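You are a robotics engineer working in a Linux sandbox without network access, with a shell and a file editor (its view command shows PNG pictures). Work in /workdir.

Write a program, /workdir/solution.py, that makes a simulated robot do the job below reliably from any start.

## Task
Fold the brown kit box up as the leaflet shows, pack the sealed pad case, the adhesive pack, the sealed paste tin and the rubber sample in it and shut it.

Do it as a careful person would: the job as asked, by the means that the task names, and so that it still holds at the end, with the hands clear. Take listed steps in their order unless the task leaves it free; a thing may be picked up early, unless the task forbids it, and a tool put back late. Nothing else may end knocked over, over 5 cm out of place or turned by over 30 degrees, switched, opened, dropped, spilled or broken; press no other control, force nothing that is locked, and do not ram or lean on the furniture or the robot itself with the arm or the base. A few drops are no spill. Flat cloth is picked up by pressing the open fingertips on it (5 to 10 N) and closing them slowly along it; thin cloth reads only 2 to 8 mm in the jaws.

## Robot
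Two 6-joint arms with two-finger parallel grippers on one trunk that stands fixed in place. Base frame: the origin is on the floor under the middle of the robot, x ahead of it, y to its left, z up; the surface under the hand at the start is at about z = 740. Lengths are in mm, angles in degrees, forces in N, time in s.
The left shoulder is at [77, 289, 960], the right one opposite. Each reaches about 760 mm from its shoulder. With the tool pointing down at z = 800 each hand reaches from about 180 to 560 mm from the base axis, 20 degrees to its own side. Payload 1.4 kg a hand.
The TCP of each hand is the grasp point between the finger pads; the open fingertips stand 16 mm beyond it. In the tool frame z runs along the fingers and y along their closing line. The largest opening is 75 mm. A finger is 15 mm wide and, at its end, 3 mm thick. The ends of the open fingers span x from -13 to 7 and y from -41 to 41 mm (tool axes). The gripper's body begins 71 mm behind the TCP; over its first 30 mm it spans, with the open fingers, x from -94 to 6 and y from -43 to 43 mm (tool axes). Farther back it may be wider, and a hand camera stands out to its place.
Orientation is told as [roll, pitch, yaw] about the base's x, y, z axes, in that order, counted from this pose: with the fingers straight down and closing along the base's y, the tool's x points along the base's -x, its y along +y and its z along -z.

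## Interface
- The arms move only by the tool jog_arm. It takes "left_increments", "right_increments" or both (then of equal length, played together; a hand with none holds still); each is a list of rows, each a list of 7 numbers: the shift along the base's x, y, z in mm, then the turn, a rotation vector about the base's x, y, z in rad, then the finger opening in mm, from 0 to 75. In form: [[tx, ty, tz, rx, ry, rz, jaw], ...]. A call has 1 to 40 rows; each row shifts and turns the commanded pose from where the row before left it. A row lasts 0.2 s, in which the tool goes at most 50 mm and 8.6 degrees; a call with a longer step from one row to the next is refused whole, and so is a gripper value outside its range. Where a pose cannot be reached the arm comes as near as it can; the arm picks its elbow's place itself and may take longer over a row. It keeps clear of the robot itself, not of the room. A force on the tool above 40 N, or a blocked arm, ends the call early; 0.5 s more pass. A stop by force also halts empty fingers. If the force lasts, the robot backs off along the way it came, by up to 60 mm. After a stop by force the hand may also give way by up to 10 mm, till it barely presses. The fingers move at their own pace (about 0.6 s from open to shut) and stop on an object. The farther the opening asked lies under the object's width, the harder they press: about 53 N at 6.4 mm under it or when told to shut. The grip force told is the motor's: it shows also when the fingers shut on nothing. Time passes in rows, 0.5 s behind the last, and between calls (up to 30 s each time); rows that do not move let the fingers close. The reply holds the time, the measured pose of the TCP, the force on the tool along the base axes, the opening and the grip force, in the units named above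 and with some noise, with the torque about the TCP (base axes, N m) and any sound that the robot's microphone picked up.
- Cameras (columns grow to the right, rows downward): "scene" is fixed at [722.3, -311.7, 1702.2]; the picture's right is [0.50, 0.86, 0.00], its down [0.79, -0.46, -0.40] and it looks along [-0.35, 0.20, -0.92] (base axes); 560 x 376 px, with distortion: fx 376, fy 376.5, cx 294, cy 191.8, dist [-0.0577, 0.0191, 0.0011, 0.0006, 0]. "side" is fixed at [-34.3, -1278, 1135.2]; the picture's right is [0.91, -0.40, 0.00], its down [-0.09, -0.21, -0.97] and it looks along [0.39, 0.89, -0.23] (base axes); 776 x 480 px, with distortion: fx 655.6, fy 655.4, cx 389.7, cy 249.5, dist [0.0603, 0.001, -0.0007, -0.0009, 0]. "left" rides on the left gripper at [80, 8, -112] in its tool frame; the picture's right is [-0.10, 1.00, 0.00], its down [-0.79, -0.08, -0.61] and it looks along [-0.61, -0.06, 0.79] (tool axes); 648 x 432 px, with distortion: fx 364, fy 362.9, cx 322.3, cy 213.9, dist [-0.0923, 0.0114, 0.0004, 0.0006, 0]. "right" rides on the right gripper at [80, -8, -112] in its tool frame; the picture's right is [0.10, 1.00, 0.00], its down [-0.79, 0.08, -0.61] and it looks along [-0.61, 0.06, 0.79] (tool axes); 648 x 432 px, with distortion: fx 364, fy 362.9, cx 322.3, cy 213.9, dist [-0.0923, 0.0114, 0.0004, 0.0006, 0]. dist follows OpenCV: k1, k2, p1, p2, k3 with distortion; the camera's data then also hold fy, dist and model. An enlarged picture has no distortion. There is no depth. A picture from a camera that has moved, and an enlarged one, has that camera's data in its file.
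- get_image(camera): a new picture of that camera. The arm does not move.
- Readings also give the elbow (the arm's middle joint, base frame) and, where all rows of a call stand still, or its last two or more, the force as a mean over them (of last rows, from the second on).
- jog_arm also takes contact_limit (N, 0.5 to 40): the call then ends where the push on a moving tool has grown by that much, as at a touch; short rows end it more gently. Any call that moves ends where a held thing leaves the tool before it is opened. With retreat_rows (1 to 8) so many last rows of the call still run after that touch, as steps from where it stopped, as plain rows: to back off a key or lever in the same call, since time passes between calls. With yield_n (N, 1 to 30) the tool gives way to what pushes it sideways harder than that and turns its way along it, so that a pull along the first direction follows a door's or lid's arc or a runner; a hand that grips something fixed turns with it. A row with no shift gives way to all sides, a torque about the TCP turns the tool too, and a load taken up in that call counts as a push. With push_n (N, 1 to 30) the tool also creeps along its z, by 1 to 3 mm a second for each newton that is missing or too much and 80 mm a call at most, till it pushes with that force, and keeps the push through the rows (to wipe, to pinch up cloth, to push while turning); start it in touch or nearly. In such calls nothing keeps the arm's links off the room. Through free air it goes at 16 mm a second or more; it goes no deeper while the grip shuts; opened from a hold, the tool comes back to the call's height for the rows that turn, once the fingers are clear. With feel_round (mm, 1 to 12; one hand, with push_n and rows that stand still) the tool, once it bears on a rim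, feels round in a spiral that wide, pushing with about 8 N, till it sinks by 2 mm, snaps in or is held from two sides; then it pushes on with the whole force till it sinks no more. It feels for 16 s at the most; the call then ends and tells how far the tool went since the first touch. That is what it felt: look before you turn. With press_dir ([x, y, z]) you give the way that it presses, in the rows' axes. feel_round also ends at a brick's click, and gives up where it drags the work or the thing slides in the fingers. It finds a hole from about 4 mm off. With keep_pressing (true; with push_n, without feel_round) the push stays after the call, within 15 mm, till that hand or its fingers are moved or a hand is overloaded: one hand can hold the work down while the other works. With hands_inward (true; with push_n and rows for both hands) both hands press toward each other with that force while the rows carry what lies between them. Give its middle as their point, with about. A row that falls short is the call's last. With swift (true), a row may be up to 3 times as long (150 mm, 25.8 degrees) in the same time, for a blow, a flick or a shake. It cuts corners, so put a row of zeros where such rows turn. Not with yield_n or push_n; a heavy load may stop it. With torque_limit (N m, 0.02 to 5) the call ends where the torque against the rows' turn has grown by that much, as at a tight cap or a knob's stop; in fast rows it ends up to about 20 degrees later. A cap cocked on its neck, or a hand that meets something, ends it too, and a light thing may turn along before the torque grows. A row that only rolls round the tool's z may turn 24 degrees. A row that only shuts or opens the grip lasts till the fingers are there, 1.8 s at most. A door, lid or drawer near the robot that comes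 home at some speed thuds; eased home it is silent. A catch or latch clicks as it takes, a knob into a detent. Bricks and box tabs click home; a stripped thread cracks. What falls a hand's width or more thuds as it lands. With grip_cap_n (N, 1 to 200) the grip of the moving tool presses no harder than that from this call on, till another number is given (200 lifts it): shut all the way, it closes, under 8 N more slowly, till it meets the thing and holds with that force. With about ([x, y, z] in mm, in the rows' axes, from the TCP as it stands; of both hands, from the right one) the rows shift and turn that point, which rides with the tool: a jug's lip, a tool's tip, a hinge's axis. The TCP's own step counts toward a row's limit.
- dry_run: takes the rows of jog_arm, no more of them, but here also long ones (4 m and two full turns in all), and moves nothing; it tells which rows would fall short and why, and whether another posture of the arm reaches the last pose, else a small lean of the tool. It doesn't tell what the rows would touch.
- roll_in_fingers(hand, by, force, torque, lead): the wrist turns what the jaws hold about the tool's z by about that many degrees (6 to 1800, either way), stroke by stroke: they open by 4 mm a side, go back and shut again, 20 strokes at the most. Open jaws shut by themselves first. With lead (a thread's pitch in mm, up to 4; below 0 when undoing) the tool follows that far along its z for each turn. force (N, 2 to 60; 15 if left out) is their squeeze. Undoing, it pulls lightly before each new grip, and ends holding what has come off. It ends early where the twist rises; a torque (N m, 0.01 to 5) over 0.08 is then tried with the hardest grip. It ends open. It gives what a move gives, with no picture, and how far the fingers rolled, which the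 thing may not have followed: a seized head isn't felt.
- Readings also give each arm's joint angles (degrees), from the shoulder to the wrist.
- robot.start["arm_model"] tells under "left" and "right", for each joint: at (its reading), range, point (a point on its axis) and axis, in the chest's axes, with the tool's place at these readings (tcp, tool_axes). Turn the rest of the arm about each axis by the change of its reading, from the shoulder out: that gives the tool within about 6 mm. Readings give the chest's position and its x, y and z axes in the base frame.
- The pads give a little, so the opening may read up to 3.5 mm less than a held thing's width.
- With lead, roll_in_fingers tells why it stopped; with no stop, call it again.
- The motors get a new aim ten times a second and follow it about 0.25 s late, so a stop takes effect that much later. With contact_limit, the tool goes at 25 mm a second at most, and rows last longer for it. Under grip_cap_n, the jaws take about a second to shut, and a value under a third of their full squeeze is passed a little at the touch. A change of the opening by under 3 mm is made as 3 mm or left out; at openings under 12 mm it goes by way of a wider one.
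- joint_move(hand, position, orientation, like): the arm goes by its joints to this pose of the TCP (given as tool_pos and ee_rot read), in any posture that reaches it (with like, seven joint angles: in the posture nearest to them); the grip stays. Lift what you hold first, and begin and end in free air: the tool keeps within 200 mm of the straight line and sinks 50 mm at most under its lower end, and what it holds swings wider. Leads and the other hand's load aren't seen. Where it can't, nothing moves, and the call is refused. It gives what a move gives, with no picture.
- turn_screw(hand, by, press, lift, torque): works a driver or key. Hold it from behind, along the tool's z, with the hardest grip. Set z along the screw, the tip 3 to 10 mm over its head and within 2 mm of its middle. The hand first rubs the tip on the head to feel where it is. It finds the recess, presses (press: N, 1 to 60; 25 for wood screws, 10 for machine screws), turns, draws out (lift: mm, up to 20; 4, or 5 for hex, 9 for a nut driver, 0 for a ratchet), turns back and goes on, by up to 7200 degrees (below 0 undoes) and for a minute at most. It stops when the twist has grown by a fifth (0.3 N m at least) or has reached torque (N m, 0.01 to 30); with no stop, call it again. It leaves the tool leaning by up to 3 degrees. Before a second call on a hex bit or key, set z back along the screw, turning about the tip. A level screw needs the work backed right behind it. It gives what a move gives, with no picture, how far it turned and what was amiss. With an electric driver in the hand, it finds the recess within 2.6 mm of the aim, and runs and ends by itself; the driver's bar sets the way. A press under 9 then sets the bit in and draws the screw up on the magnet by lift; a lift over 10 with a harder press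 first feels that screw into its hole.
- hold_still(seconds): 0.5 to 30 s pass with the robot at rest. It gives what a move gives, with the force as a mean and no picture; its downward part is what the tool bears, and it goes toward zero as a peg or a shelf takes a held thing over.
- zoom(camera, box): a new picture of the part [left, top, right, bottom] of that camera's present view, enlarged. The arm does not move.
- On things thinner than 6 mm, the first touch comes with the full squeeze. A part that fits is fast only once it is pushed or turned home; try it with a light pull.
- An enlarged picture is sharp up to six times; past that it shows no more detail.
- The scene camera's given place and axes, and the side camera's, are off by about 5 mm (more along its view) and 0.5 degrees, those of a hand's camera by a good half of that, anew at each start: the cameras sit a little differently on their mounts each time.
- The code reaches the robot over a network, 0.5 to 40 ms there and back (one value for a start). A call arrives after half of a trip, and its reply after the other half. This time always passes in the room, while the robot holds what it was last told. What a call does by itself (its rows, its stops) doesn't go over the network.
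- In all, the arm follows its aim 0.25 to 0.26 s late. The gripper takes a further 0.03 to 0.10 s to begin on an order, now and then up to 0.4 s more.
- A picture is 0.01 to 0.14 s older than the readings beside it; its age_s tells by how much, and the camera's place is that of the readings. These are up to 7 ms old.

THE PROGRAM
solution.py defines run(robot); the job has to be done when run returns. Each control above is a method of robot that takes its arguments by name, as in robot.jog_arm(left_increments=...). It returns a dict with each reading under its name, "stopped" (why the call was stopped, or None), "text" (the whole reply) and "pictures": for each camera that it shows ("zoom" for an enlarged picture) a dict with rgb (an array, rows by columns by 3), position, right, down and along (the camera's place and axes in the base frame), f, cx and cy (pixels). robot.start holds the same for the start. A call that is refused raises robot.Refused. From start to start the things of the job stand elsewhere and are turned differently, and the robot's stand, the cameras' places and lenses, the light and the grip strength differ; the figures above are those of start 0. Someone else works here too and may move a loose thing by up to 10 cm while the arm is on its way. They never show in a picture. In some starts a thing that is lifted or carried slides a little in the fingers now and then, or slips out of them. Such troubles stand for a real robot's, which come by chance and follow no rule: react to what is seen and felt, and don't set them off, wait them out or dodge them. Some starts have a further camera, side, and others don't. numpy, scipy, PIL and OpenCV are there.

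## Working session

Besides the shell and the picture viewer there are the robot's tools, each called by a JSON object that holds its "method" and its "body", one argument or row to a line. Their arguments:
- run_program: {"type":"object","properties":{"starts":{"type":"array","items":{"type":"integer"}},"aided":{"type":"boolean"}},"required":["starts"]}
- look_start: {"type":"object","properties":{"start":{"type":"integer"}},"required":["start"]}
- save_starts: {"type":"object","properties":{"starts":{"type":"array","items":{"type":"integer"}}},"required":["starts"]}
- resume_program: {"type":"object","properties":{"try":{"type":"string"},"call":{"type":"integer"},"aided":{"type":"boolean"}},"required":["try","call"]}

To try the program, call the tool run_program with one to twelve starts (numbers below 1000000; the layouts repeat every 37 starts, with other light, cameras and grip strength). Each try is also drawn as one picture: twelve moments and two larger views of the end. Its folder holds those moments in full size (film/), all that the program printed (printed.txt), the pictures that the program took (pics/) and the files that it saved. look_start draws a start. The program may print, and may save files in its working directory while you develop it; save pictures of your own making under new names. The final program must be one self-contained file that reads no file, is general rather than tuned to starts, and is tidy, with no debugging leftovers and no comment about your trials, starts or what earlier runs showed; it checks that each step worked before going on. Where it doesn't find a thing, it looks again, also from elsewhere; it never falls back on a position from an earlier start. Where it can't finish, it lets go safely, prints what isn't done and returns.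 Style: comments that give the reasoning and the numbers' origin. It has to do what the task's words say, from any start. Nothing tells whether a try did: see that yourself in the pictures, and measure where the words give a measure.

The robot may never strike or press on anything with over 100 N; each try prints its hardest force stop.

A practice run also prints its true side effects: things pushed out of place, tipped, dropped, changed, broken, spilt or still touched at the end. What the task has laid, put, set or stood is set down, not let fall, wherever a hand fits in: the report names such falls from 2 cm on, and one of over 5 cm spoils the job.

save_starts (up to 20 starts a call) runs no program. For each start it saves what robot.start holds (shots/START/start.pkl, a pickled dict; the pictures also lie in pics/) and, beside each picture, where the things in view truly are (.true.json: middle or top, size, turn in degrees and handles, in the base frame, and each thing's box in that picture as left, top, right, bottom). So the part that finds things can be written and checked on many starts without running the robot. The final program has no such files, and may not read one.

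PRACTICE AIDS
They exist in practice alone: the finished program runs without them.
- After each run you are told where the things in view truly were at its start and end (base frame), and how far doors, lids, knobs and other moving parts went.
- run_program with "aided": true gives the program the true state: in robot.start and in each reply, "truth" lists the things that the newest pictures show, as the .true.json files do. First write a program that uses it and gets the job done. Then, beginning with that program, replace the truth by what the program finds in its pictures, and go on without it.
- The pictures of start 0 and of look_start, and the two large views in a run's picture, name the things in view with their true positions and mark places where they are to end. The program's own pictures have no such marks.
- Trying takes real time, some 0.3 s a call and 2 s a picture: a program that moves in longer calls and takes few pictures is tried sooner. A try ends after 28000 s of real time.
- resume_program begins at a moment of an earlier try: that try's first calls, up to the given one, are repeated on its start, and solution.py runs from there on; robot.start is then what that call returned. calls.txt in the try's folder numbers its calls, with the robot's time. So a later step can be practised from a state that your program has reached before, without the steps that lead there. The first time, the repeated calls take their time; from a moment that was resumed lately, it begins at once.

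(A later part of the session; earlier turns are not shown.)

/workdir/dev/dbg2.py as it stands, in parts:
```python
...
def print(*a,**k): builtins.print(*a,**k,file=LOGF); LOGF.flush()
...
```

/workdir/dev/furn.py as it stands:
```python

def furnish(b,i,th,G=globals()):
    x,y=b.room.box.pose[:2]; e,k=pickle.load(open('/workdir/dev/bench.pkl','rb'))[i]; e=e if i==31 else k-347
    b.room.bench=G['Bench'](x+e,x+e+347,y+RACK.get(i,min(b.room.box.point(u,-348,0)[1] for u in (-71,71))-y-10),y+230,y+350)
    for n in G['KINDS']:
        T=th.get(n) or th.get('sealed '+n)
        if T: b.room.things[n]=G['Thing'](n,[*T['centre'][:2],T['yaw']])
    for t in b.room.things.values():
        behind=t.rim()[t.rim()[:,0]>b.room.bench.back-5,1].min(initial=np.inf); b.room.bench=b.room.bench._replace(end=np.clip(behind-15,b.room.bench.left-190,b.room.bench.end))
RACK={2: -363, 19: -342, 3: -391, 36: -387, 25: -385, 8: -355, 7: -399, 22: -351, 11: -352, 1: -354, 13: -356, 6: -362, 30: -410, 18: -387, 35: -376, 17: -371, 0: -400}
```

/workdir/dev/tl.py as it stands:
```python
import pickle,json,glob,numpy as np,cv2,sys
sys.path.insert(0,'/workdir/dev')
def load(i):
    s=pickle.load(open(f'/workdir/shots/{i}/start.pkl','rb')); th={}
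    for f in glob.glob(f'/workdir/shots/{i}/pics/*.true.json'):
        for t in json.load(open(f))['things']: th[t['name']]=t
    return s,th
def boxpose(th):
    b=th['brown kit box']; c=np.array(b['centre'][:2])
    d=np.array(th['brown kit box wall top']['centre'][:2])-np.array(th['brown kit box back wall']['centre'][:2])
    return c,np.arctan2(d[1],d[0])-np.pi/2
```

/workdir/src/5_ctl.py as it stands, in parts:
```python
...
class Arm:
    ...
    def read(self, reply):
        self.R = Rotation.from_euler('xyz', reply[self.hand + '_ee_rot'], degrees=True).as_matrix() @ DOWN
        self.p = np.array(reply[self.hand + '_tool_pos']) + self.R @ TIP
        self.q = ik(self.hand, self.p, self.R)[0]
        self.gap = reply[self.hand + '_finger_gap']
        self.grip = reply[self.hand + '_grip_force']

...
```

```bash
cd /workdir; cat src/9c_pack.py
```

```text
# ---------------------------------------------------------------- packing

# Wings, flap and back ears come down along the walls; this much of the floor (least and most u, v) stays free.
FREE = np.array([[-84, -81], [84, 72]])
CELLS = (40, -40), (-40, -40), (40, 29), (-40, 29)    # the hardest to reach first
SQUEEZE = 10.    # holds many times a thing's weight, and spares a light carton
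CARRY = 95.    # the walls are 56 mm high, the moving arm may dip by 15 mm, and a thing may slide in the fingers
TILTS = 15, 25, 5, 35, -10, 42, -22, 48


def room_inside(box, thing):
    rim = box.local(thing.rim())[:, :2]
    return min((rim - FREE[0]).min(), (FREE[1] - rim).min())


def round_thing(thing, azimuth, tilt, jaw, up=0.):
    """The fingertips low on either side of a thing. The hand tilts only about the fingers' closing line."""
    R = tool(azimuth, tilt, azimuth)
    height = thing.middle[2] - thing.size[2] / 2 + 4 + 6 * abs(sin(tilt)) + up
    return Key((thing.middle + 5 * R[:, 2]) * [1, 1, 0] + height * UP, R, jaw)


def pick_keys(thing, azimuth, tilt, width):
    wide = min(75, width + 26)
    over = round_thing(thing, azimuth, tilt, 75, 20)
    return [over._replace(p=over.p - 60 * over.R[:, 2])] + [round_thing(thing, azimuth, tilt, jaw, up) for jaw, up in
                                                            ((wide, 26), (wide, 0), (width, 0), (width, CARRY))]


def put_keys(thing, azimuth, tilt, width):
    """High over its place, below the brim, nearly down, pressed down, let go, and away."""
    keys = [round_thing(thing, azimuth, tilt, width + wider, up) for wider, up in ((0, CARRY), (0, 34), (0, 10), (0, -1), (10, 0), (10, CARRY))]
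    keys[3] = keys[3]._replace(wrench=wrench_at(-2 * UP))
    return keys


def ways_round(hand, thing):
    """(cost, azimuth of the hand, the thing's turn in it, its width between the fingers). The shutting
    fingers turn a square thing that they meet a little askew."""
    ahead, (length, width, _) = azimuth_of(hand, thing.middle), thing.size
    if KINDS[thing.name].round:
        return [(abs(spin) / 45, ahead + spin, 0, width) for spin in (0, 30, -30, 60, -60, 90, -90, 110, -110)]
    ways = [(thing.pose[2] - twist + skew, twist, length if twist % 180 else width, skew)
            for twist in (0, 90, 180, 270) for skew in (0, 12, -12, 24, -24)]
    return [(abs(wrap(azimuth - ahead)) / 45 + abs(skew) / 4 + 2 * (across > 50), azimuth, twist, across) for azimuth, twist, across, skew in ways
            if abs(wrap(azimuth - ahead)) < 115 and across + abs(skew) / 3 < 65]


def grips_on(thing):
    return [(cost + abs(tilt - 15) / 12 + 2 * (hand == 'right'), (hand, tilt, *grip))
            for hand in HANDS for tilt in TILTS for cost, *grip in ways_round(hand, thing)]


def plan_pick(room, box, floor, name):
    """Whether a hand gets round this thing with the box there."""
    def margin_of(way, need):
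        hand, tilt, azimuth, _, width = way
        return without.margin(hand, pick_keys(thing, azimuth, tilt, width), (), need, room.parked(OTHER[hand]), box)

    without, thing = copy(room), room.things[name]
    without.things = {other.name: other for other in room.outside() if other is not thing}
    return room.best(grips_on(thing), margin_of, floor)


def plan_put(room, box, hand, name, tilt, twist, width, spots):
    """The best of these (cost, x, y, height) for setting a thing down, as (thing there, azimuth)."""
    def margin_of(put, need):
        thing = put[0]
        margin = min([other.distance(thing.rim()).min() - 3 for other in room.things.values()] + [np.inf])
        if thing.packed:
            margin = min(margin, room_inside(box, thing) - 3)
        return margin if margin < need else min(margin, room.margin(hand, put_keys(*put, tilt, width), (), need, room.parked(OTHER[hand]), box))

    options = []
    for cost, *place, foot in spots:
        ahead = azimuth_of(hand, np.array([*place, foot]))
        for azimuth in box.pose[2] + np.arange(0, 360, 22.5):
            spin = abs(wrap(azimuth - ahead))
            if spin < (115 if foot > TABLE else 25):
                options.append((cost + spin / 60, (Thing(name, [*place, azimuth + twist], foot), azimuth)))
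    return room.best(options, margin_of)


def free_cells(room, box):
    cells = [box.point(*cell, CARD) for cell in CELLS]
    return [(2 * i, *cell) for i, cell in enumerate(cells) if all(norm((thing.middle - cell)[:2]) > 38 for thing in room.things.values())]


def free_spots(room, box):
    """Places near the left arm and clear of everything, at which to take a thing anew."""
    spots = [np.array([x, y, TABLE]) for x in np.arange(room.bench.edge + 50, room.bench.back - 50, 40)
             for y in np.arange(room.bench.left - 20, box.pose[1] + 150, -35)]
    return [(abs(norm((spot - shoulder('left'))[:2]) - 440) / 30, *spot) for spot in spots
            if all(thing.distance(spot) > 50 for thing in room.things.values())]


def plan_carry(room, thing, spots):
    """The best (hand, tilt, width, azimuth at the thing, thing at its goal, azimuth there)."""
    def margin_of(way, need):
        hand, tilt, azimuth, twist, width = way
        pick = pick_keys(thing, azimuth, tilt, width)
        margin = room.margin(hand, pick, (), need, room.parked(OTHER[hand]))
        if margin < need:
            return margin
        if (hand, tilt, twist) not in puts:
            puts[hand, tilt, twist] = plan_put(room, room.box, hand, thing.name, tilt, twist, width, spots)
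        put, score = puts[hand, tilt, twist]
        if put is None:
            return -np.inf
        return min(margin, 8 + score / 2 - 4, room.margin(hand, [pick[-1], put_keys(*put, tilt, width)[0]], (), need, room.parked(OTHER[hand])))

    puts = {}
    way = room.best(grips_on(thing), margin_of)[0]
    if way is not None:
        hand, tilt, azimuth, twist, width = way
        return hand, tilt, width, azimuth, *puts[hand, tilt, twist][0]
    return None


def plan_cells(room, box, floor, name):
    """Whether the left hand gets at every free cell."""
    def score_of(cell):
        return max(plan_put(room, box, 'left', 'paste tin', tilt, 0, 46, [(0, *cell[1:])])[1] - abs(tilt - 15) / 12 for tilt in (15, 30))

    score = 8.
    for cell in free_cells(room, box):
        score = min(score, score_of(cell))
        if score <= floor:
            return None, floor
    return True, score


def view_of(rig, thing):
    """A hand and a pose from which its camera sees the whole thing, over the walls if it is in the box."""
    room, box, views = rig.room, rig.room.box, []
    rim = np.r_[thing.rim(1), thing.rim(-.5)]
    for hand in HANDS:
        arm, (place, axes) = rig.arms[hand], MOUNT[hand]
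        for dx, dy, z, spin, tilt, side in room.random.uniform([-200, -150, 70, -110, 0, 0], [100, 150, 240, 110, 40, 360], (700, 6)):
            p = thing.middle + [dx, dy, z]
            key = Key(p, tool(azimuth_of(hand, p) + spin, tilt, side), 75)
            eye = key.p + key.R @ place
            if in_sight((np.r_[rim, 1.6 * rim - .6 * thing.middle] - eye) @ key.R @ axes).all():
                at_brim = box.local(rim + (eye - rim) * ((TABLE + 56 - rim[:, 2:]) / (eye[2] - rim[:, 2:])))
                hidden = (np.abs(at_brim[:, :2] + [0, 3]) > [88, 80]).any(1).mean() * thing.packed
                q, slack = link_angles(hand, key.p, key.R, arm.cal)
                if slack > 25 and (q > Q_LOW + 8).all() and (q < Q_HIGH - 8).all():
                    views.append((norm(eye - thing.middle) + 2000 * hidden + np.abs(q - arm.goal).max() + 60 * (hand == 'right'), hand, key))
    for _, hand, key in sorted(views, key=lambda view: view[0]):
        if room.margin(hand, [key], need=10, other=room.parked(OTHER[hand])) > 10:
            return hand, key
    return None, None


def locate(rig, name):
    """Looks where the thing should be, then with the scene camera, then all over the box and the bench.
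    If nothing there has its shape, it may have toppled, and its colour has to do."""
    def seen_at(thing, leeway):
        hand, key = view_of(rig, thing)
        if key is None:
            return False
        rig.park(OTHER[hand])
        rig.travel(hand, key, 1)
        picture = rig.picture(hand)
        if thing.packed:
            find_box(rig, hand, picture)
        return spot(rig, picture, [name], leeway)

    room = rig.room
    for leeway in (1, 4):
        if name in room.things and seen_at(room.things[name], leeway):
            return room.things[name]
        for hand in HANDS:
            rig.park(hand)
        picture = rig.picture('scene')
        rig.look('scene', picture)
        if name in spot(rig, picture):
            seen_at(room.things[name], 1)
            return room.things[name]
        places = [Thing(name, [*room.box.point(*cell, 0)[:2], 0], FLOOR) for cell in CELLS]
        places += [Thing(name, [room.bench.edge + x, room.box.pose[1] + y, 0]) for y in (170, 320, 470) for x in (70, 220, 370)]
        if any(seen_at(place, leeway) for place in places):
            return room.things[name]
    raise Trouble(f'the {name} is not to be seen')


def find_box(rig, hand, picture):
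    """From close by, a hand's camera may not see enough of the outline."""
    rig.belief.moved(3)
    if not (rig.look(hand, picture) or rig.look('scene')):
        raise Stopped('the box is not to be seen')


def hold_on(rig, hand, key, *pace, **settings):
    """A move with the fingers shut on a thing, which has to be there at its end."""
    rig.move(hand, [key._replace(jaw=0)], *pace, **settings)
    if not rig.arms[hand].carries():
        raise Stopped('nothing is in the fingers')


def put_down(rig, hand, keys):
    """Lets go only of a thing that stands in its place; one that lands on something on the way is lifted again."""
    arm = rig.arms[hand]
    hold_on(rig, hand, keys[0], 16)
    for key in keys[1:3]:
        hold_on(rig, hand, key, 8, rest=1)
        if arm.pose()[0][2] > key.p[2] + 12:
            hold_on(rig, hand, keys[0])
            raise Stopped('something is in the way')
    rig.settle(hand, 1.5)
    hold_on(rig, hand, keys[3], 3, rest=2)
    arm.jaw = keys[4].jaw
    rig.move(hand, keys[4:5], rest=3)
    rig.move(hand, keys[5:], 10)


def give_up(rig, hand, keys):
    """Takes what the hand still holds back to where it came from, or else lowers it until it stands."""
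    arm = rig.arms[hand]
    with suppress(Stopped):
        if arm.carries():
            p, R = arm.key()[:2]
            hold_on(rig, hand, Key(np.r_[p[:2], keys[0].p[2]], R, 0))
            put_down(rig, hand, keys)
            return
    with suppress(Stopped):
        if arm.carries():
            p, R = arm.key()[:2]
            hold_on(rig, hand, Key(np.r_[p[:2], TABLE + 8], R, 0), 5, contact_limit=15)
    rig.escape(hand, keys[-1].jaw)


def carry(rig, thing, sure, hand, tilt, width, azimuth, goal, goal_azimuth):
    """Takes the thing and sets it down at its goal. Returns where it should be now. A wall may hide it from
    the hand that comes for it, which goes on only if it is `sure` of the place."""
    room, arm, planned = rig.room, rig.arms[hand], rig.room.box
    rig.park(OTHER[hand])
    room.things[thing.name] = thing
    rig.travel(hand, pick_keys(thing, azimuth, tilt, width)[0], 1)
    if not spot(rig, rig.picture(hand), [thing.name]) and not sure:
        return thing
    seen = room.things.pop(thing.name)
    twist = 0 if KINDS[thing.name].round else wrap(2 * (seen.pose[2] - thing.pose[2])) / 2
    if norm(seen.middle - thing.middle) > 15 or abs(twist) > 12:
        return seen
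    pick = pick_keys(seen, azimuth + twist, tilt, width)
    try:
        rig.move(hand, pick[1:2], 16, rest=1)
        rig.move(hand, pick[2:3], 8, rest=1)
        rig.settle(hand)
        arm.jaw = 0
        hold_on(rig, hand, pick[3], rest=6, grip_cap_n=SQUEEZE)
        if arm.gap > width + 5:
            arm.jaw = 75
            raise Stopped(f'the {thing.name} lies askew in the fingers')
        hold_on(rig, hand, pick[4], rest=1)
        hold_on(rig, hand, put_keys(goal, goal_azimuth, tilt, width)[0], 16, rest=1)
        if goal.packed:
            find_box(rig, hand, rig.picture(hand))
            if norm(room.box.local(goal.middle) - planned.local(goal.middle)) > 15:
                raise Stopped('the box has moved')
            goal = goal.riding(planned, room.box)
        put_down(rig, hand, put_keys(goal, goal_azimuth, tilt, width))
        return goal
    except Stopped as stop:
        print('Backing off.', stop)
        room.unrest += 1
        held, below = arm.carries(), arm.pose()[0]
        give_up(rig, hand, put_keys(seen, azimuth + twist, tilt, width))
        return seen if held else Thing(thing.name, [*below[:2], seen.pose[2]])


def draw_keys(thing, tilt, way):
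    """The fingertips press on a thing's top and draw it along the bench. They go toward its near end, but
    stay 5 mm behind the middle of its width, or it would tip over."""
    azimuth, (length, width, height), heading = azimuth_of('left', thing.middle), thing.size, way / norm(way)
    R, pull = tool(azimuth, tilt, azimuth), wrench_at(2 * heading - 5 * UP)
    p = thing.middle + thing.axes @ [cos(azimuth - thing.pose[2]) * (width - length) / 2, 0, height / 2] - 5 * heading - 6 * R[:, 0]
    return [Key(p - 70 * R[:, 2], R, 6), Key(p + 8 * UP, R, 6), Key(p, R, 6, wrench_at(-5 * UP)), Key(p, R, 6, pull),
            Key(p + way, R, 6, pull), Key(p + way + 8 * UP, R, 6), Key(p + way + 60 * UP, R, 6)]


def plan_draw(room, thing):
    def margin_of(draw, need):
        swept = thing.rim() + np.linspace(.2, 1, 5)[:, None, None] * draw[1]
        gaps = [other.distance(swept) for other in room.things.values()] + list(room.box.distances(swept).values())
        return min(np.min(gaps) - 3, 3 * (np.min(gaps, 0)[-1].min() - 20), swept[..., 0].min() - room.bench.edge - 20,
                   room.bench.left - 10 - swept[..., 1].max(), room.margin('left', draw_keys(thing, *draw), (), need, room.parked('right')))

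    ways = [length * np.array([*heading, 0]) for heading in COMPASS for length in (50, 80, 110, 140)]
    return room.best([(abs(norm((thing.middle + way - shoulder('left'))[:2]) - 460) / 20 + tilt / 20, (tilt, way))
                      for tilt in (15, 30, 42, 50, 56) for way in ways if way[0] < 1], margin_of)[0]


def draw_near(rig, thing, draw):
    """For a thing that lies too far off, or too close to something else, for the fingers to get round it."""
    room = rig.room
    rig.park('right')
    rig.travel('left', draw_keys(thing, *draw)[0], 1)
    spot(rig, rig.picture('left'), [thing.name])
    seen = room.things.get(thing.name, thing)
    if norm(seen.middle - thing.middle) > 15:
        return seen
    keys = draw_keys(seen, *draw)
    rig.move('left', keys[1:2], rest=1)
    rig.settle('left')
    rig.move('left', keys[2:], 5)
    return Thing(thing.name, seen.pose + draw[1])


def put_aside(rig):
    """Carries one of the things that lie closest to the blank farther off."""
    room = rig.room
    for name in [thing.name for thing in sorted(room.outside(), key=lambda thing: thing.middle[1])]:
        thing = locate(rig, name)
        del room.things[name]
        plan = plan_carry(room, thing, [spot for spot in free_spots(room, room.box) if spot[2] > thing.middle[1] + 40])
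        room.things[name] = carry(rig, thing, True, *plan) if plan else thing
        if plan:
            return


def pack_thing(rig, name):
    """Straight into the box if that can be done, with the box slid nearer if need be. Else the thing is first
    carried or drawn to a better place, or the box is slid out of the hand's way."""
    room, before, slid = rig.room, np.zeros(3), False
    for _ in range(10):
        thing = locate(rig, name)
        if thing.packed and room_inside(room.box, thing) > 0:
            return
        del room.things[name]
        plan = plan_carry(room, thing, free_cells(room, room.box))
        if plan is None and slid and not thing.packed:
            plan = plan_carry(room, thing, free_spots(room, room.box))
        draw = plan_draw(room, thing) if plan is None and slid else None
        room.things[name] = thing
        if plan:
            room.things[name], slid = carry(rig, thing, norm(thing.middle - before) < 8, *plan), False
        elif thing.packed:    # too close to a wall for the fingers; the lid may yet push it aside
            return
        elif draw:
            room.things[name] = draw_near(rig, thing, draw)
        else:
            with suppress(NoRoom):
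                make_room(rig, plan_pick if slid else plan_cells, name, good=-12 if slid else -1)
            slid = True
        before = thing.middle
    raise Trouble(f'the {name} does not get into the box')


def pack(rig):
    spot(rig, rig.picture('scene'), [name for name in KINDS if name not in rig.room.things])
    with suppress(NoRoom):
        make_room(rig, plan_cells, 'packing')
    for name in KINDS:
        pack_thing(rig, name)
```

```bash
sleep 200; cd /workdir; cat /tmp/dry/out0.txt /tmp/dry/out1.txt | cut -c1-200; cat src/9_front.py
```

```text
23 DONE front=90 top=90 inner=90 back=87 lid=88 flap=75 near=90 nfe=90 nbe=94 nw=94 far=90 ffe=90 fbe=94 fw=96
   cpu 107 sim 1184
19 [put_aside] DONE front=90 top=90 inner=90 back=87 lid=88 flap=75 near=90 nfe=90 nbe=94 nw=95 far=90 ffe=90 fbe=94 fw=95
   cpu 104 sim 1253
27 DONE front=90 top=90 inner=90 back=87 lid=88 flap=75 near=90 nfe=90 nbe=94 nw=94 far=90 ffe=90 fbe=94 fw=90
   cpu 100 sim 1123
5 DONE front=90 top=90 inner=90 back=87 lid=88 flap=75 near=90 nfe=90 nbe=94 nw=95 far=90 ffe=90 fbe=94 fw=96
   cpu 85 sim 1122


# ---------------------------------------------------------------- the front wall, with two hands

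# The near wall leans out, which lifts its ear above the front wall. There the ear would jam under the inner
# wall by friction, so the right hand keeps the near wall upright while the left one works.

FRONT_PARTS = 'front', 'top', 'inner', 'near front ear', 'far front ear'


def aside(key):
    """From here the right hand can turn and travel without coming near the left one."""
    return key._replace(p=key.p - 100 * EY + 15 * UP)


def hold_keys(box, *grip):
    """Shut on the near wall, keeping it upright and pressing it on the bench."""
    keys = wall_keys(box, 'near', *grip)
    origin, axis = box.crease('near')
    keys[-1] = keys[-1]._replace(R=turn(axis) @ keys[-1].R)
    return keys + [keys[-1]._replace(wrench=wrench_at(-12 * UP, origin - keys[-1].p), folds={'near': 90})]


def plan_hold(room, box, floor, work):
    """The best way for the right hand to hold the box while the left one goes through `work`."""
    def margin_of(grip, need):
        keys = hold_keys(box, *grip)
        return min(box.crease('near')[0][0] - room.bench.edge - 6, room.margin('right', [aside(keys[0]), *keys], ['near'], need, swept, box))

    swept = room.arms['left'].shape(*work)
    return room.best([(abs(along) / 25 + abs(lean) / 10, (along, flip, lean))
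                      for along, flip, lean in product((0, -25, -50), (1, -1), (0, -15, -30))], margin_of, floor)


class Roll:
    """The left hand's inner fingertip on the inner wall, `radius` from its crease. It pushes with `force`
    and pulls `outward` along the card. Where no gap is given, the outer finger is on the front wall, and
    pushes that `inward`. The tip's corner and the arm's bending put the touch 3 mm ahead of the tip."""

    def __init__(self, box, along, lean):
        self.box, self.along, self.lean = box, along, lean
        self.start = [box.angles[name] for name in FRONT_PARTS[:3]]

    def key(self, front, top, inner, radius, roll, gap, force, outward=0., inward=0., off=3.):
        u, v = self.box.axes[:, 0], self.box.axes[:, 1]
        folds = {'front': front, 'top': top, 'inner': inner}
        R, t = self.box.folded(folds).frames()['inner']
        tip = t + R @ [self.along, PANELS['inner'].pivot[1] + radius, -off * min(1, (270 - front - top - inner) / 60)]
        turned = turn(-roll * u) @ turn(self.lean * v)
        y, z = turned @ v, -turned @ UP
        gap = (88 - self.box.local(tip)[1]) / cos(roll) if gap is None else gap
        return Key(tip + gap / 2 * y, np.stack([cross(y, z), y, z], 1), gap,
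                   wrench_at(R @ [0, outward, force], -gap / 2 * y) + wrench_at(-inward * v, gap / 2 * y), folds)

    def lag(self, arm, key):
        """How far the inner fingertip is short of its place at this key, across the card."""
        p, R = arm.pose()
        return (key.p - key.jaw / 2 * key.R[:, 1] - p + arm.gap / 2 * R[:, 1]) @ self.box.folded(key.folds).frames()['inner'][0][:, 2]

    def behind(self, front, off, force):
        """The hand wide open, with its outer fingertip on the front wall."""
        folds = dict(zip(FRONT_PARTS, (front, *self.start[1:])))
        R, t = self.box.folded(folds).frames()['front']
        axes = self.key(*self.start, 0, 42, 0, 0).R
        lever = 37.5 * axes[:, 1]
        return Key(t + R @ [self.along, PANELS['front'].pivot[1] + 38, -off] - lever, axes, 75, wrench_at(force * R[:, 2], lever), folds)

    def raising(self):
        """The shut fingers go under the lifted edge and rise at once, or their tips would dig into the bench.
        They carry it round; the front wall has the longer lever and stands up first. If the wall has sprung
        back and the inner wall overhangs, the outer finger does that."""
        def level(out, height, push=0.):
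            return self.key(*self.start, 0, 42, 0, 0)._replace(p=self.box.point(self.along, out, height), wrench=wrench_at(push * (UP - v)))

        v, (front, top, inner) = self.box.axes[:, 1], self.start
        if top + inner > 65:
            near = self.behind(front, 8, 0)
            return ([near._replace(p=near.p - 75 * near.R[:, 2]), near] + [self.behind(angle, 1, 4) for angle in ((front + 88) / 2, 88)]
                    + [self.key(89, top, inner, 40 if top + inner > 84 else 22, 25, None, 1, 0, 4)])
        (_, foot, under), (_, edge, high) = (self.box.local(self.key(*self.start, radius, 42, 0, 0, off=0).p) for radius in (7, 50))
        edge, low = max(edge, foot + 10), np.clip(high - 9, 6, max(under, 9))
        bent = max(top + inner - 2, 28)
        rows = [(12, bent + 2, 4, 10, 42, 0, 3.2, .5, .5, 2), (30, bent, 2, 10, 42, 0, 4.5, .5, 0, 2),
                (55, bent, 2, 10, 42, 0, 4, .3, 0, 2), (85, bent, 2, 10, 42, 15, 3.5, 0, 0, 1)]
        return ([level(edge + 45, 65), level(edge + 14, low + 2), level(edge - 4, low), level(max(edge - 16, foot + 2), low + 8, 2.5)]
                + [self.key(*row) for row in rows if row[0] > front + 5])

    def rolling(self):
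        """Of two creases in a row, the one that gives first takes all the bend. The top one has to, so the
        fingertip stays close to it until it is square. It then goes out, for the lever that the tabs need
        to scrape over the floor."""
        #       front top inner radius roll gap force outward inward
        rows = [(89, 40, 5, 18, 38, 36, 5, .5), (89, 60, 7, 20, 32, 38, 7.5), (89, 85, 9, 22, 24, None, 8, 0, 2),
                (89, 85, 10, 40, 20, None, 3, 2, 4), (89, 92, 25, 40, 10, None, 6, 1, 3), (89, 90, 50, 40, 0, None, 5.5, 2.5, 4),
                (89, 88, 72, 41, 0, None, 5, 3, 6)]
        return [row for row in rows if row[1] + row[2] > sum(self.start[1:]) + 10]

    def closing(self):
        keys = [self.key(89, 78, 100, 42, 0, None, 6, 3, 7)]
        shut = keys[0]._replace(jaw=4, wrench=wrench_at(-self.box.axes[:, 1] - 6 * UP))
        free = Key(shut.p, shut.R, 35, folds=shut.folds)
        return keys + [shut, free, free._replace(p=free.p + 70 * UP)]

    def keys(self):
        return self.raising() + [self.key(*row) for row in self.rolling()] + self.closing()

    def work(self, rig):
        """Where the card does not give, the push grows by 2 N at a time, as long as the arm can take that."""
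        arm = rig.arms['left']
        for key in self.raising()[1:]:
            rig.insist('left', key, 6, rest=2)
        for row in self.rolling():
            for extra in (0, 2, 4, 6) if row[4] else (0, 2):
                key = self.key(*row[:6], row[6] + extra, *row[7:])
                rig.insist('left', key, 6, rest=2)
                if self.lag(arm, key) < 3 + row[3] / 15 or norm(arm.sent[0] - arm.p) > 95:
                    break
        for key in self.closing()[:2]:
            rig.insist('left', key, 6, rest=3)
        if not 6 < arm.gap < 11:
            raise Stopped('the inner wall did not go down')


def second_press(box, clamp):
    """Tabs that fit tightly need more than one arm's push. The left hand adds its own, over the double wall
    whose middle it felt as it clamped it there."""
    p = clamp.p * [1, 1, 0] - 2 * box.axes[:, 1] + (TABLE + 59) * UP
    high = Key(p + 30 * UP, clamp.R, 0)
    return ([high._replace(jaw=35), high, Key(p + 6 * UP, clamp.R, 0)]
            + [Key(p, clamp.R, 0, wrench_at(-push * UP)) for push in (3, 22, 3)] + [high])


def strip_keys(box, along, lean, roll, spin, force):
    """The flat of the shut fingertips on the strip between the two creases. The tabs stand in their slots'
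    mouths; they click home at about 12 N, and 26 N levels the strip."""
    R, p = box.axes @ turn(roll * EX) @ turn(lean * EY) @ tool(spin), box.point(along, 79.5, 57.5)
    return [Key(p - 40 * R[:, 2], R, 0), Key(p + 6 * UP, R, 0)] + [Key(p, R, 0, wrench_at(-push * UP)) for push in (3, force)]


def plan_press(room, box, floor, places, force, other):
    def margin_of(press, need):
        keys = strip_keys(box, *press)
        return min(box.point(press[0], 83, 0)[0] - room.bench.edge - 10,
                   room.margin('right', [aside(keys[0]), *keys], FRONT_PARTS + SIDES, need, other, box))

    return room.best([(abs(lean) / 10 + abs(roll - 5) / 10, (along, lean, roll, spin, force))
                      for along, lean, roll, spin in product(places, (0, 10, 20, -10, -20), (0, 10, 20), (-90, 90))], margin_of, floor)


def plan_front(room, box, floor, name):
    def left_margin(grip, need):
        work = Roll(box, *grip).keys()
        margin = min(box.point(grip[0], 83, 0)[0] - room.bench.edge - 6, room.margin('left', work, FRONT_PARTS, need, room.parked('right'), box))
        if margin < need:
            return margin
        hold, first = plan_hold(room, box, 2 * need - 6, work)
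        if hold is None:
            return -np.inf
        press, second = plan_press(room, box.folded(work[-3].folds), 2 * need - 6, (60, 74), 18,
                                   room.arms['left'].shape(work[-3], *second_press(box, work[-3])[1:5:3]))
        others[grip] = hold, press
        return min(margin, 3 + min(first, second) / 2) if press else -np.inf

    others = {}
    grip, score = room.best([(abs(along + 20) / 25 + abs(lean + 12) / 8, (along, lean))
                             for along, lean in product((-15, -35, -55), (-5, -15, -28))], left_margin, floor)
    return grip and (grip, *others[grip]), score


def press_strip(rig, press):
    """Returns the way back."""
    over = strip_keys(rig.room.box, *press)[0]
    rig.travel('right', aside(over))
    rig.move('right', [over], 20, rest=1)
    rig.look('right')
    keys = strip_keys(rig.room.box, *press)
    rig.move('right', keys[1:2], 6, rest=1)
    rig.settle('right')
    rig.move('right', keys[2:], 4, rest=3)
    return keys[2::-1] + [aside(over)]


def check_front(rig, clicked):
    """Without a click the wall may well have sprung open again, and the side walls with it."""
    rows = (50, 48, 45), (0, 15, 0), (15, 30, 8), (42, 30, 15), (70, 55, 78), (90, 78, 102)
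    for name in FRONT_PARTS[:3] if clicked else SIDES + FRONT_PARTS[3:]:
        rig.belief.folded(name, *((89.5, 2) if clicked else (82, 9)))
    rig.belief.moved(8)
    recognise(rig, 'left', FRONT_PARTS[:3], rows[:1] if clicked else rows, 6)


def roll_front(rig, grip, holder, press):
    """The right hand holds a side wall upright, as a stop for the front wall, while the left one rolls the
    inner wall over. Then the left one keeps it there while the right one presses the tabs home."""
    room, left, clicks = rig.room, rig.arms['left'], rig.clicks
    if arrive(rig, 'right', hold_keys(room.box, *holder)[0]):
        hold = hold_keys(room.box, *holder)
        with rig.backing_off(*HANDS):
            rig.move('right', hold[1:2])
            rig.move('right', hold[2:4], 4, rest=3)
            if not 1 < rig.arms['right'].gap < 5:
                raise Stopped('the side wall was not caught')
            rig.move('right', hold[4:])
            rig.belief.folded('near', 89, 2)
            rig.belief.moved(3)
            rig.believe()
            rig.travel('left', Roll(room.box, *grip).raising()[0], 1)
            rig.look('left')
            roll = Roll(room.box, *grip)
            for name, angle in zip(FRONT_PARTS, (45, 45, 45, 88, 88)):
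                rig.belief.folded(name, angle, 3 if 'ear' in name else 20)
            roll.work(rig)
            rig.move('right', hold[3:4])
            rig.move('right', hold[1:2], 6, rest=1)
            rig.move('right', [hold[0], aside(hold[0])])
            for name, angle in zip(FRONT_PARTS + ('near', 'far'), (90, 72, 108, 89, 89, 88.5, 88.5)):
                rig.belief.folded(name, angle, 1.5)
            rig.belief.moved(6)
            rig.believe()
            back = press_strip(rig, press)
            second = second_press(room.box, left.key()._replace(p=left.pose()[0]))
            for jaw in (9.5, 13, 35):
                rig.insist('left', Key(*left.key()[:2], jaw), rest=3)
            if rig.clicks == clicks:
                rig.move('left', second[:2], rest=3)
                rig.move('left', second[2:3], 6, rest=1)
                rig.settle('left')
                rig.move('left', second[3:5], 4, rest=4)
                rig.move('left', second[5:], 8)
            rig.move('right', back, 8)
            rig.move('left', roll.closing()[-1:])
        check_front(rig, rig.clicks > clicks)


def level_strip(rig):
    rig.park('left')
    press = plan_press(rig.room, rig.room.box, -np.inf, (0, -35, -65), 27, rig.room.parked('left'))[0]
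    if press:
        with rig.backing_off('right'):
            rig.move('right', press_strip(rig, press), 8)


def fold_front(rig):
    """The tabs click home. A wall that stands without that may only be jammed, and has to bear two presses."""
    room, clicks, presses = rig.room, rig.clicks, 0
    for _ in range(10):
        (front, top, inner), clicked = (room.box.angles[name] for name in FRONT_PARTS[:3]), rig.clicks > clicks
        if front < 70 or not clicked and (front < 84 or top + inner < 160):
            if front < 20:    # a try that failed may have pushed an ear out
                fold_ears(rig)
            clicks, presses = rig.clicks, 0
            roll_front(rig, *make_room(rig, plan_front, 'front wall'))
            room.unrest += 1
        elif presses == 2 or presses and clicked:
            rig.belief.locked(*FRONT_PARTS, *SIDES)
            rig.believe()
            return
        else:
            level_strip(rig)
            presses += 1
            check_front(rig, rig.clicks > clicks)
    raise Trouble('the tabs do not catch in their slots')
```

```bash
cd /workdir; cat src/[0-9]*.py > /tmp/clean.py; python3 - <<'E'
import ast,re,collections
s=open('/tmp/clean.py').read(); t=ast.parse(s)
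words=collections.Counter(re.findall(r'[A-Za-z_]\w*',s))
defs=set()
for n in ast.walk(t):
    if isinstance(n,(ast.FunctionDef,ast.ClassDef)): defs.add(n.name)
    if isinstance(n,ast.Name) and isinstance(n.ctx,ast.Store): defs.add(n.id)
    if isinstance(n,ast.Attribute) and isinstance(n.ctx,ast.Store): defs.add(n.attr)
    if isinstance(n,(ast.Import,ast.ImportFrom)):
        for a in n.names: defs.add((a.asname or a.name).split('.')[0])
print('once',[d for d in defs if words[d]<2])
for f in ast.walk(t):
    if isinstance(f,ast.FunctionDef):
        st={n.id for n in ast.walk(f) if isinstance(n,ast.Name) and isinstance(n.ctx,ast.Store)}|{a.arg for a in f.args.args}
        ld={n.id for n in ast.walk(f) if isinstance(n,ast.Name) and isinstance(n.ctx,ast.Load)}
        u=[x for x in st-ld if x not in('_','self')]
        if u: print(f.name,u)
ats={n.attr for n in ast.walk(t) if isinstance(n,ast.Attribute) and isinstance(n.ctx,ast.Store)}-{n.attr for n in ast.walk(t) if isinstance(n,ast.Attribute) and isinstance(n.ctx,ast.Load)}
print('attrs',ats)
L=[len(l) for l in s.split('\n')]; print(len(L),[(k,sum(x>k for x in L)) for k in (100,110,120,130,140,150)])
E
grep -n "random" src/*.py | cut -c1-150; grep -n "why" dev/dbg2.py dev/f1.py dev/dry.py | cut -c1-120; python3 -c "import black" ; python3 -c "import yapf"; python3 -c "import autopep8"; sed -n 1,60p src/1_kin.py
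```

```text
once ['SLOTS']
ear_keys ['hand']
plan_front ['name']
plan_raise ['name']
plan_shut ['name']
plan_cells ['name']
attrs {'grip', 'why'}
2631 [(100, 319), (110, 159), (120, 65), (130, 33), (140, 8), (150, 0)]
src/3_plan.py:103:        self.random, self.unrest = np.random.default_rng(0), 0.
src/3_plan.py:197:        options = [(cost + self.unrest * self.random.random(), choice) for cost, choice in options]
src/4a_see.py:173:        self.random = np.random.default_rng(0)
src/4a_see.py:233:        draws = self.random.multivariate_normal(at, spread, 4 * tries) * 1.2
src/6_job.py:29:        for dx, dy, z, spin, tilt, side in room.random.uniform([-120, -120, 75, -100, 0, 0], [80, 120, 190, 100, 40, 360], (90, 6)):
src/9c_pack.py:141:        for dx, dy, z, spin, tilt, side in room.random.uniform([-200, -150, 70, -110, 0, 0], [100, 150, 240, 110, 40, 360], (700, 6
"""Folds the kit box, packs the four things in it and shuts it.

Lengths are in mm, angles in degrees, forces in N, moments in N mm.
"""
from collections import namedtuple
from contextlib import contextmanager, suppress
from copy import copy, deepcopy
from itertools import product

import cv2
import numpy as np
from scipy.optimize import least_squares
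from scipy.spatial.distance import cdist
from scipy.spatial.transform import Rotation

HANDS = ('left', 'right')
SIDE = {'left': 1, 'right': -1}
OTHER = {'left': 'right', 'right': 'left'}
TABLE = 740.
EX, EY, UP = np.eye(3)


class Trouble(Exception):
    """A step that cannot be done or did not work."""


class Stopped(Trouble):
    """A move was ended early."""


class NoRoom(Trouble):
    """Wherever the box is slid, the hands do not fit."""


# ---------------------------------------------------------------- geometry

def sin(a):
    return np.sin(np.radians(a))


def cos(a):
    return np.cos(np.radians(a))


def atan(y, x):
    return np.degrees(np.arctan2(y, x))


def wrap(a):
    return (a + 180) % 360 - 180


def dot(a, b):
    return np.einsum('...i,...i->...', a, b)


def norm(v):
    return np.sqrt(dot(v, v))

Traceback (most recent call last):
  File "<string>", line 1, in <module>
    import black
ModuleNotFoundError: No module named 'black'
Traceback (most recent call last):
  File "<string>", line 1, in <module>
    import yapf
ModuleNotFoundError: No module named 'yapf'
Traceback (most recent call last):
  File "<string>", line 1, in <module>
    import autopep8
ModuleNotFoundError: No module named 'autopep8'
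```

```bash
cd /workdir; grep -n "\.grip\b" dev/dbg2.py dev/f1.py dev/dry.py | cut -c1-200; grep -n "SLOTS" dev/*.py | cut -c1-80; awk 'length>120{print FILENAME":"FNR":"$0}' src/*.py | sed 's/^src\///'
```

```text
dev/dbg2.py:75:    return 'r%.0f i%.0f,%.0f gap%.1f g%.0f F%.0f a%.0f'%(atan(e@up,e@out),-i@out,i@up+1.5,A.gap,A.grip,-A.force()[2],hinges(b).get(name,np.nan))
dev/dbg2.py:89:            finally: A=b.arms[h]; S.append('%.0f/%.0f/%s'%(A.gap,A.grip,what(b,a,p0)))
dev/vis.py:19:SLOTS=[[(s*32,77.4),(s*32,82),(s*68.7,82),(s*68.7,77.4)][::s] for 
dev/vis.py:36:        for pl in [poly]+(SLOTS if n=='floor' else []):
3_plan.py:140:        why = self.why = {'reach': (np.min(slack) - 16) / 3, 'joints': 2 * np.minimum(both - Q_LOW, Q_HIGH - both).min() - 5}
3_plan.py:153:        why['guard'] = beyond(least_gap(guard_balls(aimed, P), other_guard, GUARD_RADII), 20)    # the aim also leads by the joints' friction
3_plan.py:160:            why[name] = gap[:, FINGERS:].min() - 4 if name in touch else min(gap[:, FINGERS:].min() - 4, 2 * gap.min() - 4)
3_plan.py:191:                        yield legs.sum() / 55 + abs(yaw) / 6 + nudge / 8, way[1:][np.r_[legs[1:] > 3, True] & (legs.cumsum() > 3)]
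4a_see.py:152:    return Fit(score, change, information, found[wide].sum() / max(wide.sum(), 20), (sought >= 8) & (hits < .55 * sought))
4a_see.py:288:            scores = np.array([sum(sample(evidence, picture.pixels(places[:, None] + points @ turn(yaw * UP).T, eye, axes))
4b_things.py:21:        return Thing(self.name, [*box.point(*before.local(self.middle))[:2], self.pose[2] + box.pose[2] - before.pose[2]], FLOOR)
4b_things.py:96:    pixels = picture.pixels(np.stack(np.broadcast_arrays(edge + np.arange(160, 270, 4)[:, None], ys, TABLE), -1), eye, axes)
5_ctl.py:101:            self.take(self.robot.jog_arm(**{name + '_increments': own[i:i + 40] for name, own in plays.items()}, **settings))
5_ctl.py:193:                self.take(self.robot.joint_move(hand=hand, position=(p - R @ TIP).tolist(), like=list(self.reply[hand + '_joint angles']),
5_ctl.py:194:                                                orientation=Rotation.from_matrix(R @ DOWN).as_euler('xyz', degrees=True).tolist()))
5_ctl.py:258:            rival.loosen('angles', 12. * CARRIES[fit.astray].any(0) * rival.loose * (rival.x[Belief.PART['angles']] > 3))
6_job.py:11:        key = Key(point + toward * share / 2, tool(0, 40 * share, azimuth) @ DOWN @ tool(azimuth + spin, tilt, azimuth + side), 75)
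6_job.py:29:        for dx, dy, z, spin, tilt, side in room.random.uniform([-120, -120, 75, -100, 0, 0], [80, 120, 190, 100, 40, 360], (90, 6)):
6_job.py:40:        if fit and all(rig.belief.doubt(name) < sure and (seen or not fit.astray[list(PANELS).index(name)]) for name in names):
6_job.py:60:    """Notes where the things in this picture lie, and returns their names. Where one lies, the leaflet does not stand."""
6_job.py:100:    room.bench = find_bench([(picture, *rig.belief.camera(picture)) for picture in pictures], room.box)._replace(end=room.bench.end)
7_pinch.py:9:SPAN = {'near': (0, -60, 60), 'far': (0, -60, 60), 'flap': (0, -55, 55), 'near wing': (0, -30, 30), 'far wing': (0, -30, 30),
7_pinch.py:63:        stages = ((25 + self.depth * sin(self.start), 0, 0), (4, 0, 0), (-2, 1, .5), (0, .6 * self.press, .3), (0, self.press, .12))
7_pinch.py:64:        return [self.key(LEVEL, (-self.inset, CARD / 2 + height), wide, self.start, press, -share * press * wide * (self.start < 20))
7_pinch.py:114:        return [self.key(0, (self.depth * cos(self.start) / 2 - 30, self.depth * sin(self.start) + above), 60, self.start)
7_pinch.py:179:            key = self.key(roll, (-self.inset, CARD / 2), gap, angle, self.press, push * (radius + self.inset * cos(angle)))
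7_pinch.py:199:                   room.margin(pinch.hand, pinch.keys(), pinch.touch, need, box=box, other=room.parked(OTHER[pinch.hand])))
7_pinch.py:206:        ways = [((max(rolls) - roll) / 3, Climb, roll) for roll in rolls if angle < 50 or spring_back(90 + roll) >= enough]
7_pinch.py:207:        ways += [(3 + (Flatten.rolls[0] - roll) / 3, Flatten, roll) for roll in Flatten.rolls if angle >= 50 and 'wing' in name]
7_pinch.py:209:                      for hand, along, flip in product(HANDS if name == 'top' else ['right'], SPAN[name], (1, -1))], margin_of, floor)
7_pinch.py:247:    return [Key(p + 80 * UP, R, jaw), Key(p + 6 * UP, R, jaw)] + [Key(p, R, jaw, wrench_at(-push * UP)) for push in (1, 9)]
7_pinch.py:259:        return min(room.margin('right', slide_keys(box, *grip)[2 * (0 < i < len(way)):], touch, need, box=box, other=room.parked('left'))
7_pinch.py:263:    grips = [(abs(grip[1]) / 50 + abs(grip[3]) / 5, grip) for grip in product(walls, (0, -50, 50), (1, -1), (0, 20, -20))]
7_pinch.py:284:                    rig.move('right', [key._replace(p=key.p + 5 * by_wall * UP, wrench=key.wrench + rub) for key in (start, keys[3])], 6)
8_ears.py:25:        return Key(p, np.stack([x, cross(z, x), z], 1), jaw, wrench_at(-share * press * UP, box.crease(wall)[0] - p), {name: angle})
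8_ears.py:45:    postures = (0, 0, 0), (0, 25, 60), (60, 25, 90), (-45, 35, 60), (45, 40, 60), (-45, 55, 90), (45, 55, 35), (30, 55, 55)
8_ears.py:47:    return room.best([(tilt / 15 + abs(spin) / 60 + max(220 - levers[spot], 0) / 30, (*spot, side * spin, tilt, -side * toward))
9_front.py:28:        return min(box.crease('near')[0][0] - room.bench.edge - 6, room.margin('right', [aside(keys[0]), *keys], ['near'], need, swept, box))
9_front.py:58:        return (key.p - key.jaw / 2 * key.R[:, 1] - p + arm.gap / 2 * R[:, 1]) @ self.box.folded(key.folds).frames()['inner'][0][:, 2]
9_front.py:66:        return Key(t + R @ [self.along, PANELS['front'].pivot[1] + 38, -off] - lever, axes, 75, wrench_at(force * R[:, 2], lever), folds)
9_front.py:73:            return self.key(*self.start, 0, 42, 0, 0)._replace(p=self.box.point(self.along, out, height), wrench=wrench_at(push * (UP - v)))
9_front.py:78:            return ([near._replace(p=near.p - 75 * near.R[:, 2]), near] + [self.behind(angle, 1, 4) for angle in ((front + 88) / 2, 88)]
9_front.py:80:        (_, foot, under), (_, edge, high) = (self.box.local(self.key(*self.start, radius, 42, 0, 0, off=0).p) for radius in (7, 50))
9_front.py:85:        return ([level(edge + 45, 65), level(edge + 14, low + 2), level(edge - 4, low), level(max(edge - 16, foot + 2), low + 8, 2.5)]
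9_front.py:94:                (89, 85, 10, 40, 20, None, 3, 2, 4), (89, 92, 25, 40, 10, None, 6, 1, 3), (89, 90, 50, 40, 0, None, 5.5, 2.5, 4),
9_front.py:137:    return [Key(p - 40 * R[:, 2], R, 0), Key(p + 6 * UP, R, 0)] + [Key(p, R, 0, wrench_at(-push * UP)) for push in (3, force)]
9_front.py:147:                      for along, lean, roll, spin in product(places, (0, 10, 20, -10, -20), (0, 10, 20), (-90, 90))], margin_of, floor)
9_front.py:153:        margin = min(box.point(grip[0], 83, 0)[0] - room.bench.edge - 6, room.margin('left', work, FRONT_PARTS, need, room.parked('right'), box))
9b_lid.py:21:    return Key(t + R @ [0, PANELS['lid'].pivot[1] - radius, -off], across(box, roll, lean), 0, wrench_at(force * R[:, 2]), folds)
9b_lid.py:37:    keys += [lid_key(box, lean, back, 8, 145, np.interp(back, [10, 45], [flat, 58]), 1.6) for back in np.linspace(0, 88, 7)]
9b_lid.py:47:        return room.margin('right', raise_keys(box, *grip), LID_PARTS, need, room.arms['left'].shape(tilt_keys(box, left)[-1]),
9b_lid.py:53:    right, other = room.best([(abs(grip[0] + 30) / 10, grip) for grip in product((-22, -30, -38), (84, 76))], right_margin, floor)
9b_lid.py:110:        return one._replace(p=one.p - gap / 2 * one.R[:, 1], jaw=gap, wrench=wrench_at(one.wrench[:3], gap / 2 * one.R[:, 1]))
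9b_lid.py:114:        keys = [key(back, lid, 135, 0, off=30), key(back, lid, 135, 0), key(max(80, back), lid + 8, 135, 1), key(88, lid + 10, 55, 1.5)]
9b_lid.py:118:    return keys + [key(90, max(42, lid), 50, 2, 20), key(90, max(42, lid), 50, 2, 75), key(90, 62, 50, 1.8, 75), key(90, 62, 50, 1.8, None)]
9b_lid.py:143:    return ([key(62, start, 40, press=0), key(62, start, 5, press=0), key(63, 70, press=0), key(65, 85, press=0), key(68, 106)]
9b_lid.py:155:        return min(room.margin('right', keys, LID_PARTS, need, room.arms['left'].shape(stop_keys(box, left)[-1]), box) + 4,
9b_lid.py:156:                   room.margin('right', keys[-1:], LID_PARTS, need, room.arms['left'].shape(tuck_keys(box, left)[5]), box))
9c_pack.py:34:    keys = [round_thing(thing, azimuth, tilt, width + wider, up) for wider, up in ((0, CARRY), (0, 34), (0, 10), (0, -1), (10, 0), (10, CARRY))]
9c_pack.py:47:    return [(abs(wrap(azimuth - ahead)) / 45 + abs(skew) / 4 + 2 * (across > 50), azimuth, twist, across) for azimuth, twist, across, skew in ways
9c_pack.py:74:        return margin if margin < need else min(margin, room.margin(hand, put_keys(*put, tilt, width), (), need, room.parked(OTHER[hand]), box))
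9c_pack.py:88:    return [(2 * i, *cell) for i, cell in enumerate(cells) if all(norm((thing.middle - cell)[:2]) > 38 for thing in room.things.values())]
9c_pack.py:112:        return min(margin, 8 + score / 2 - 4, room.margin(hand, [pick[-1], put_keys(*put, tilt, width)[0]], (), need, room.parked(OTHER[hand])))
9c_pack.py:125:        return max(plan_put(room, box, 'left', 'paste tin', tilt, 0, 46, [(0, *cell[1:])])[1] - abs(tilt - 15) / 12 for tilt in (15, 30))
9c_pack.py:141:        for dx, dy, z, spin, tilt, side in room.random.uniform([-200, -150, 70, -110, 0, 0], [100, 150, 240, 110, 40, 360], (700, 6)):
9c_pack.py:150:                    views.append((norm(eye - thing.middle) + 2000 * hidden + np.abs(q - arm.goal).max() + 60 * (hand == 'right'), hand, key))
9c_pack.py:183:        places += [Thing(name, [room.bench.edge + x, room.box.pose[1] + y, 0]) for y in (170, 320, 470) for x in (70, 220, 370)]
9c_pack.py:280:    p = thing.middle + thing.axes @ [cos(azimuth - thing.pose[2]) * (width - length) / 2, 0, height / 2] - 5 * heading - 6 * R[:, 0]
9c_pack.py:290:                   room.bench.left - 10 - swept[..., 1].max(), room.margin('left', draw_keys(thing, *draw), (), need, room.parked('right')))
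```

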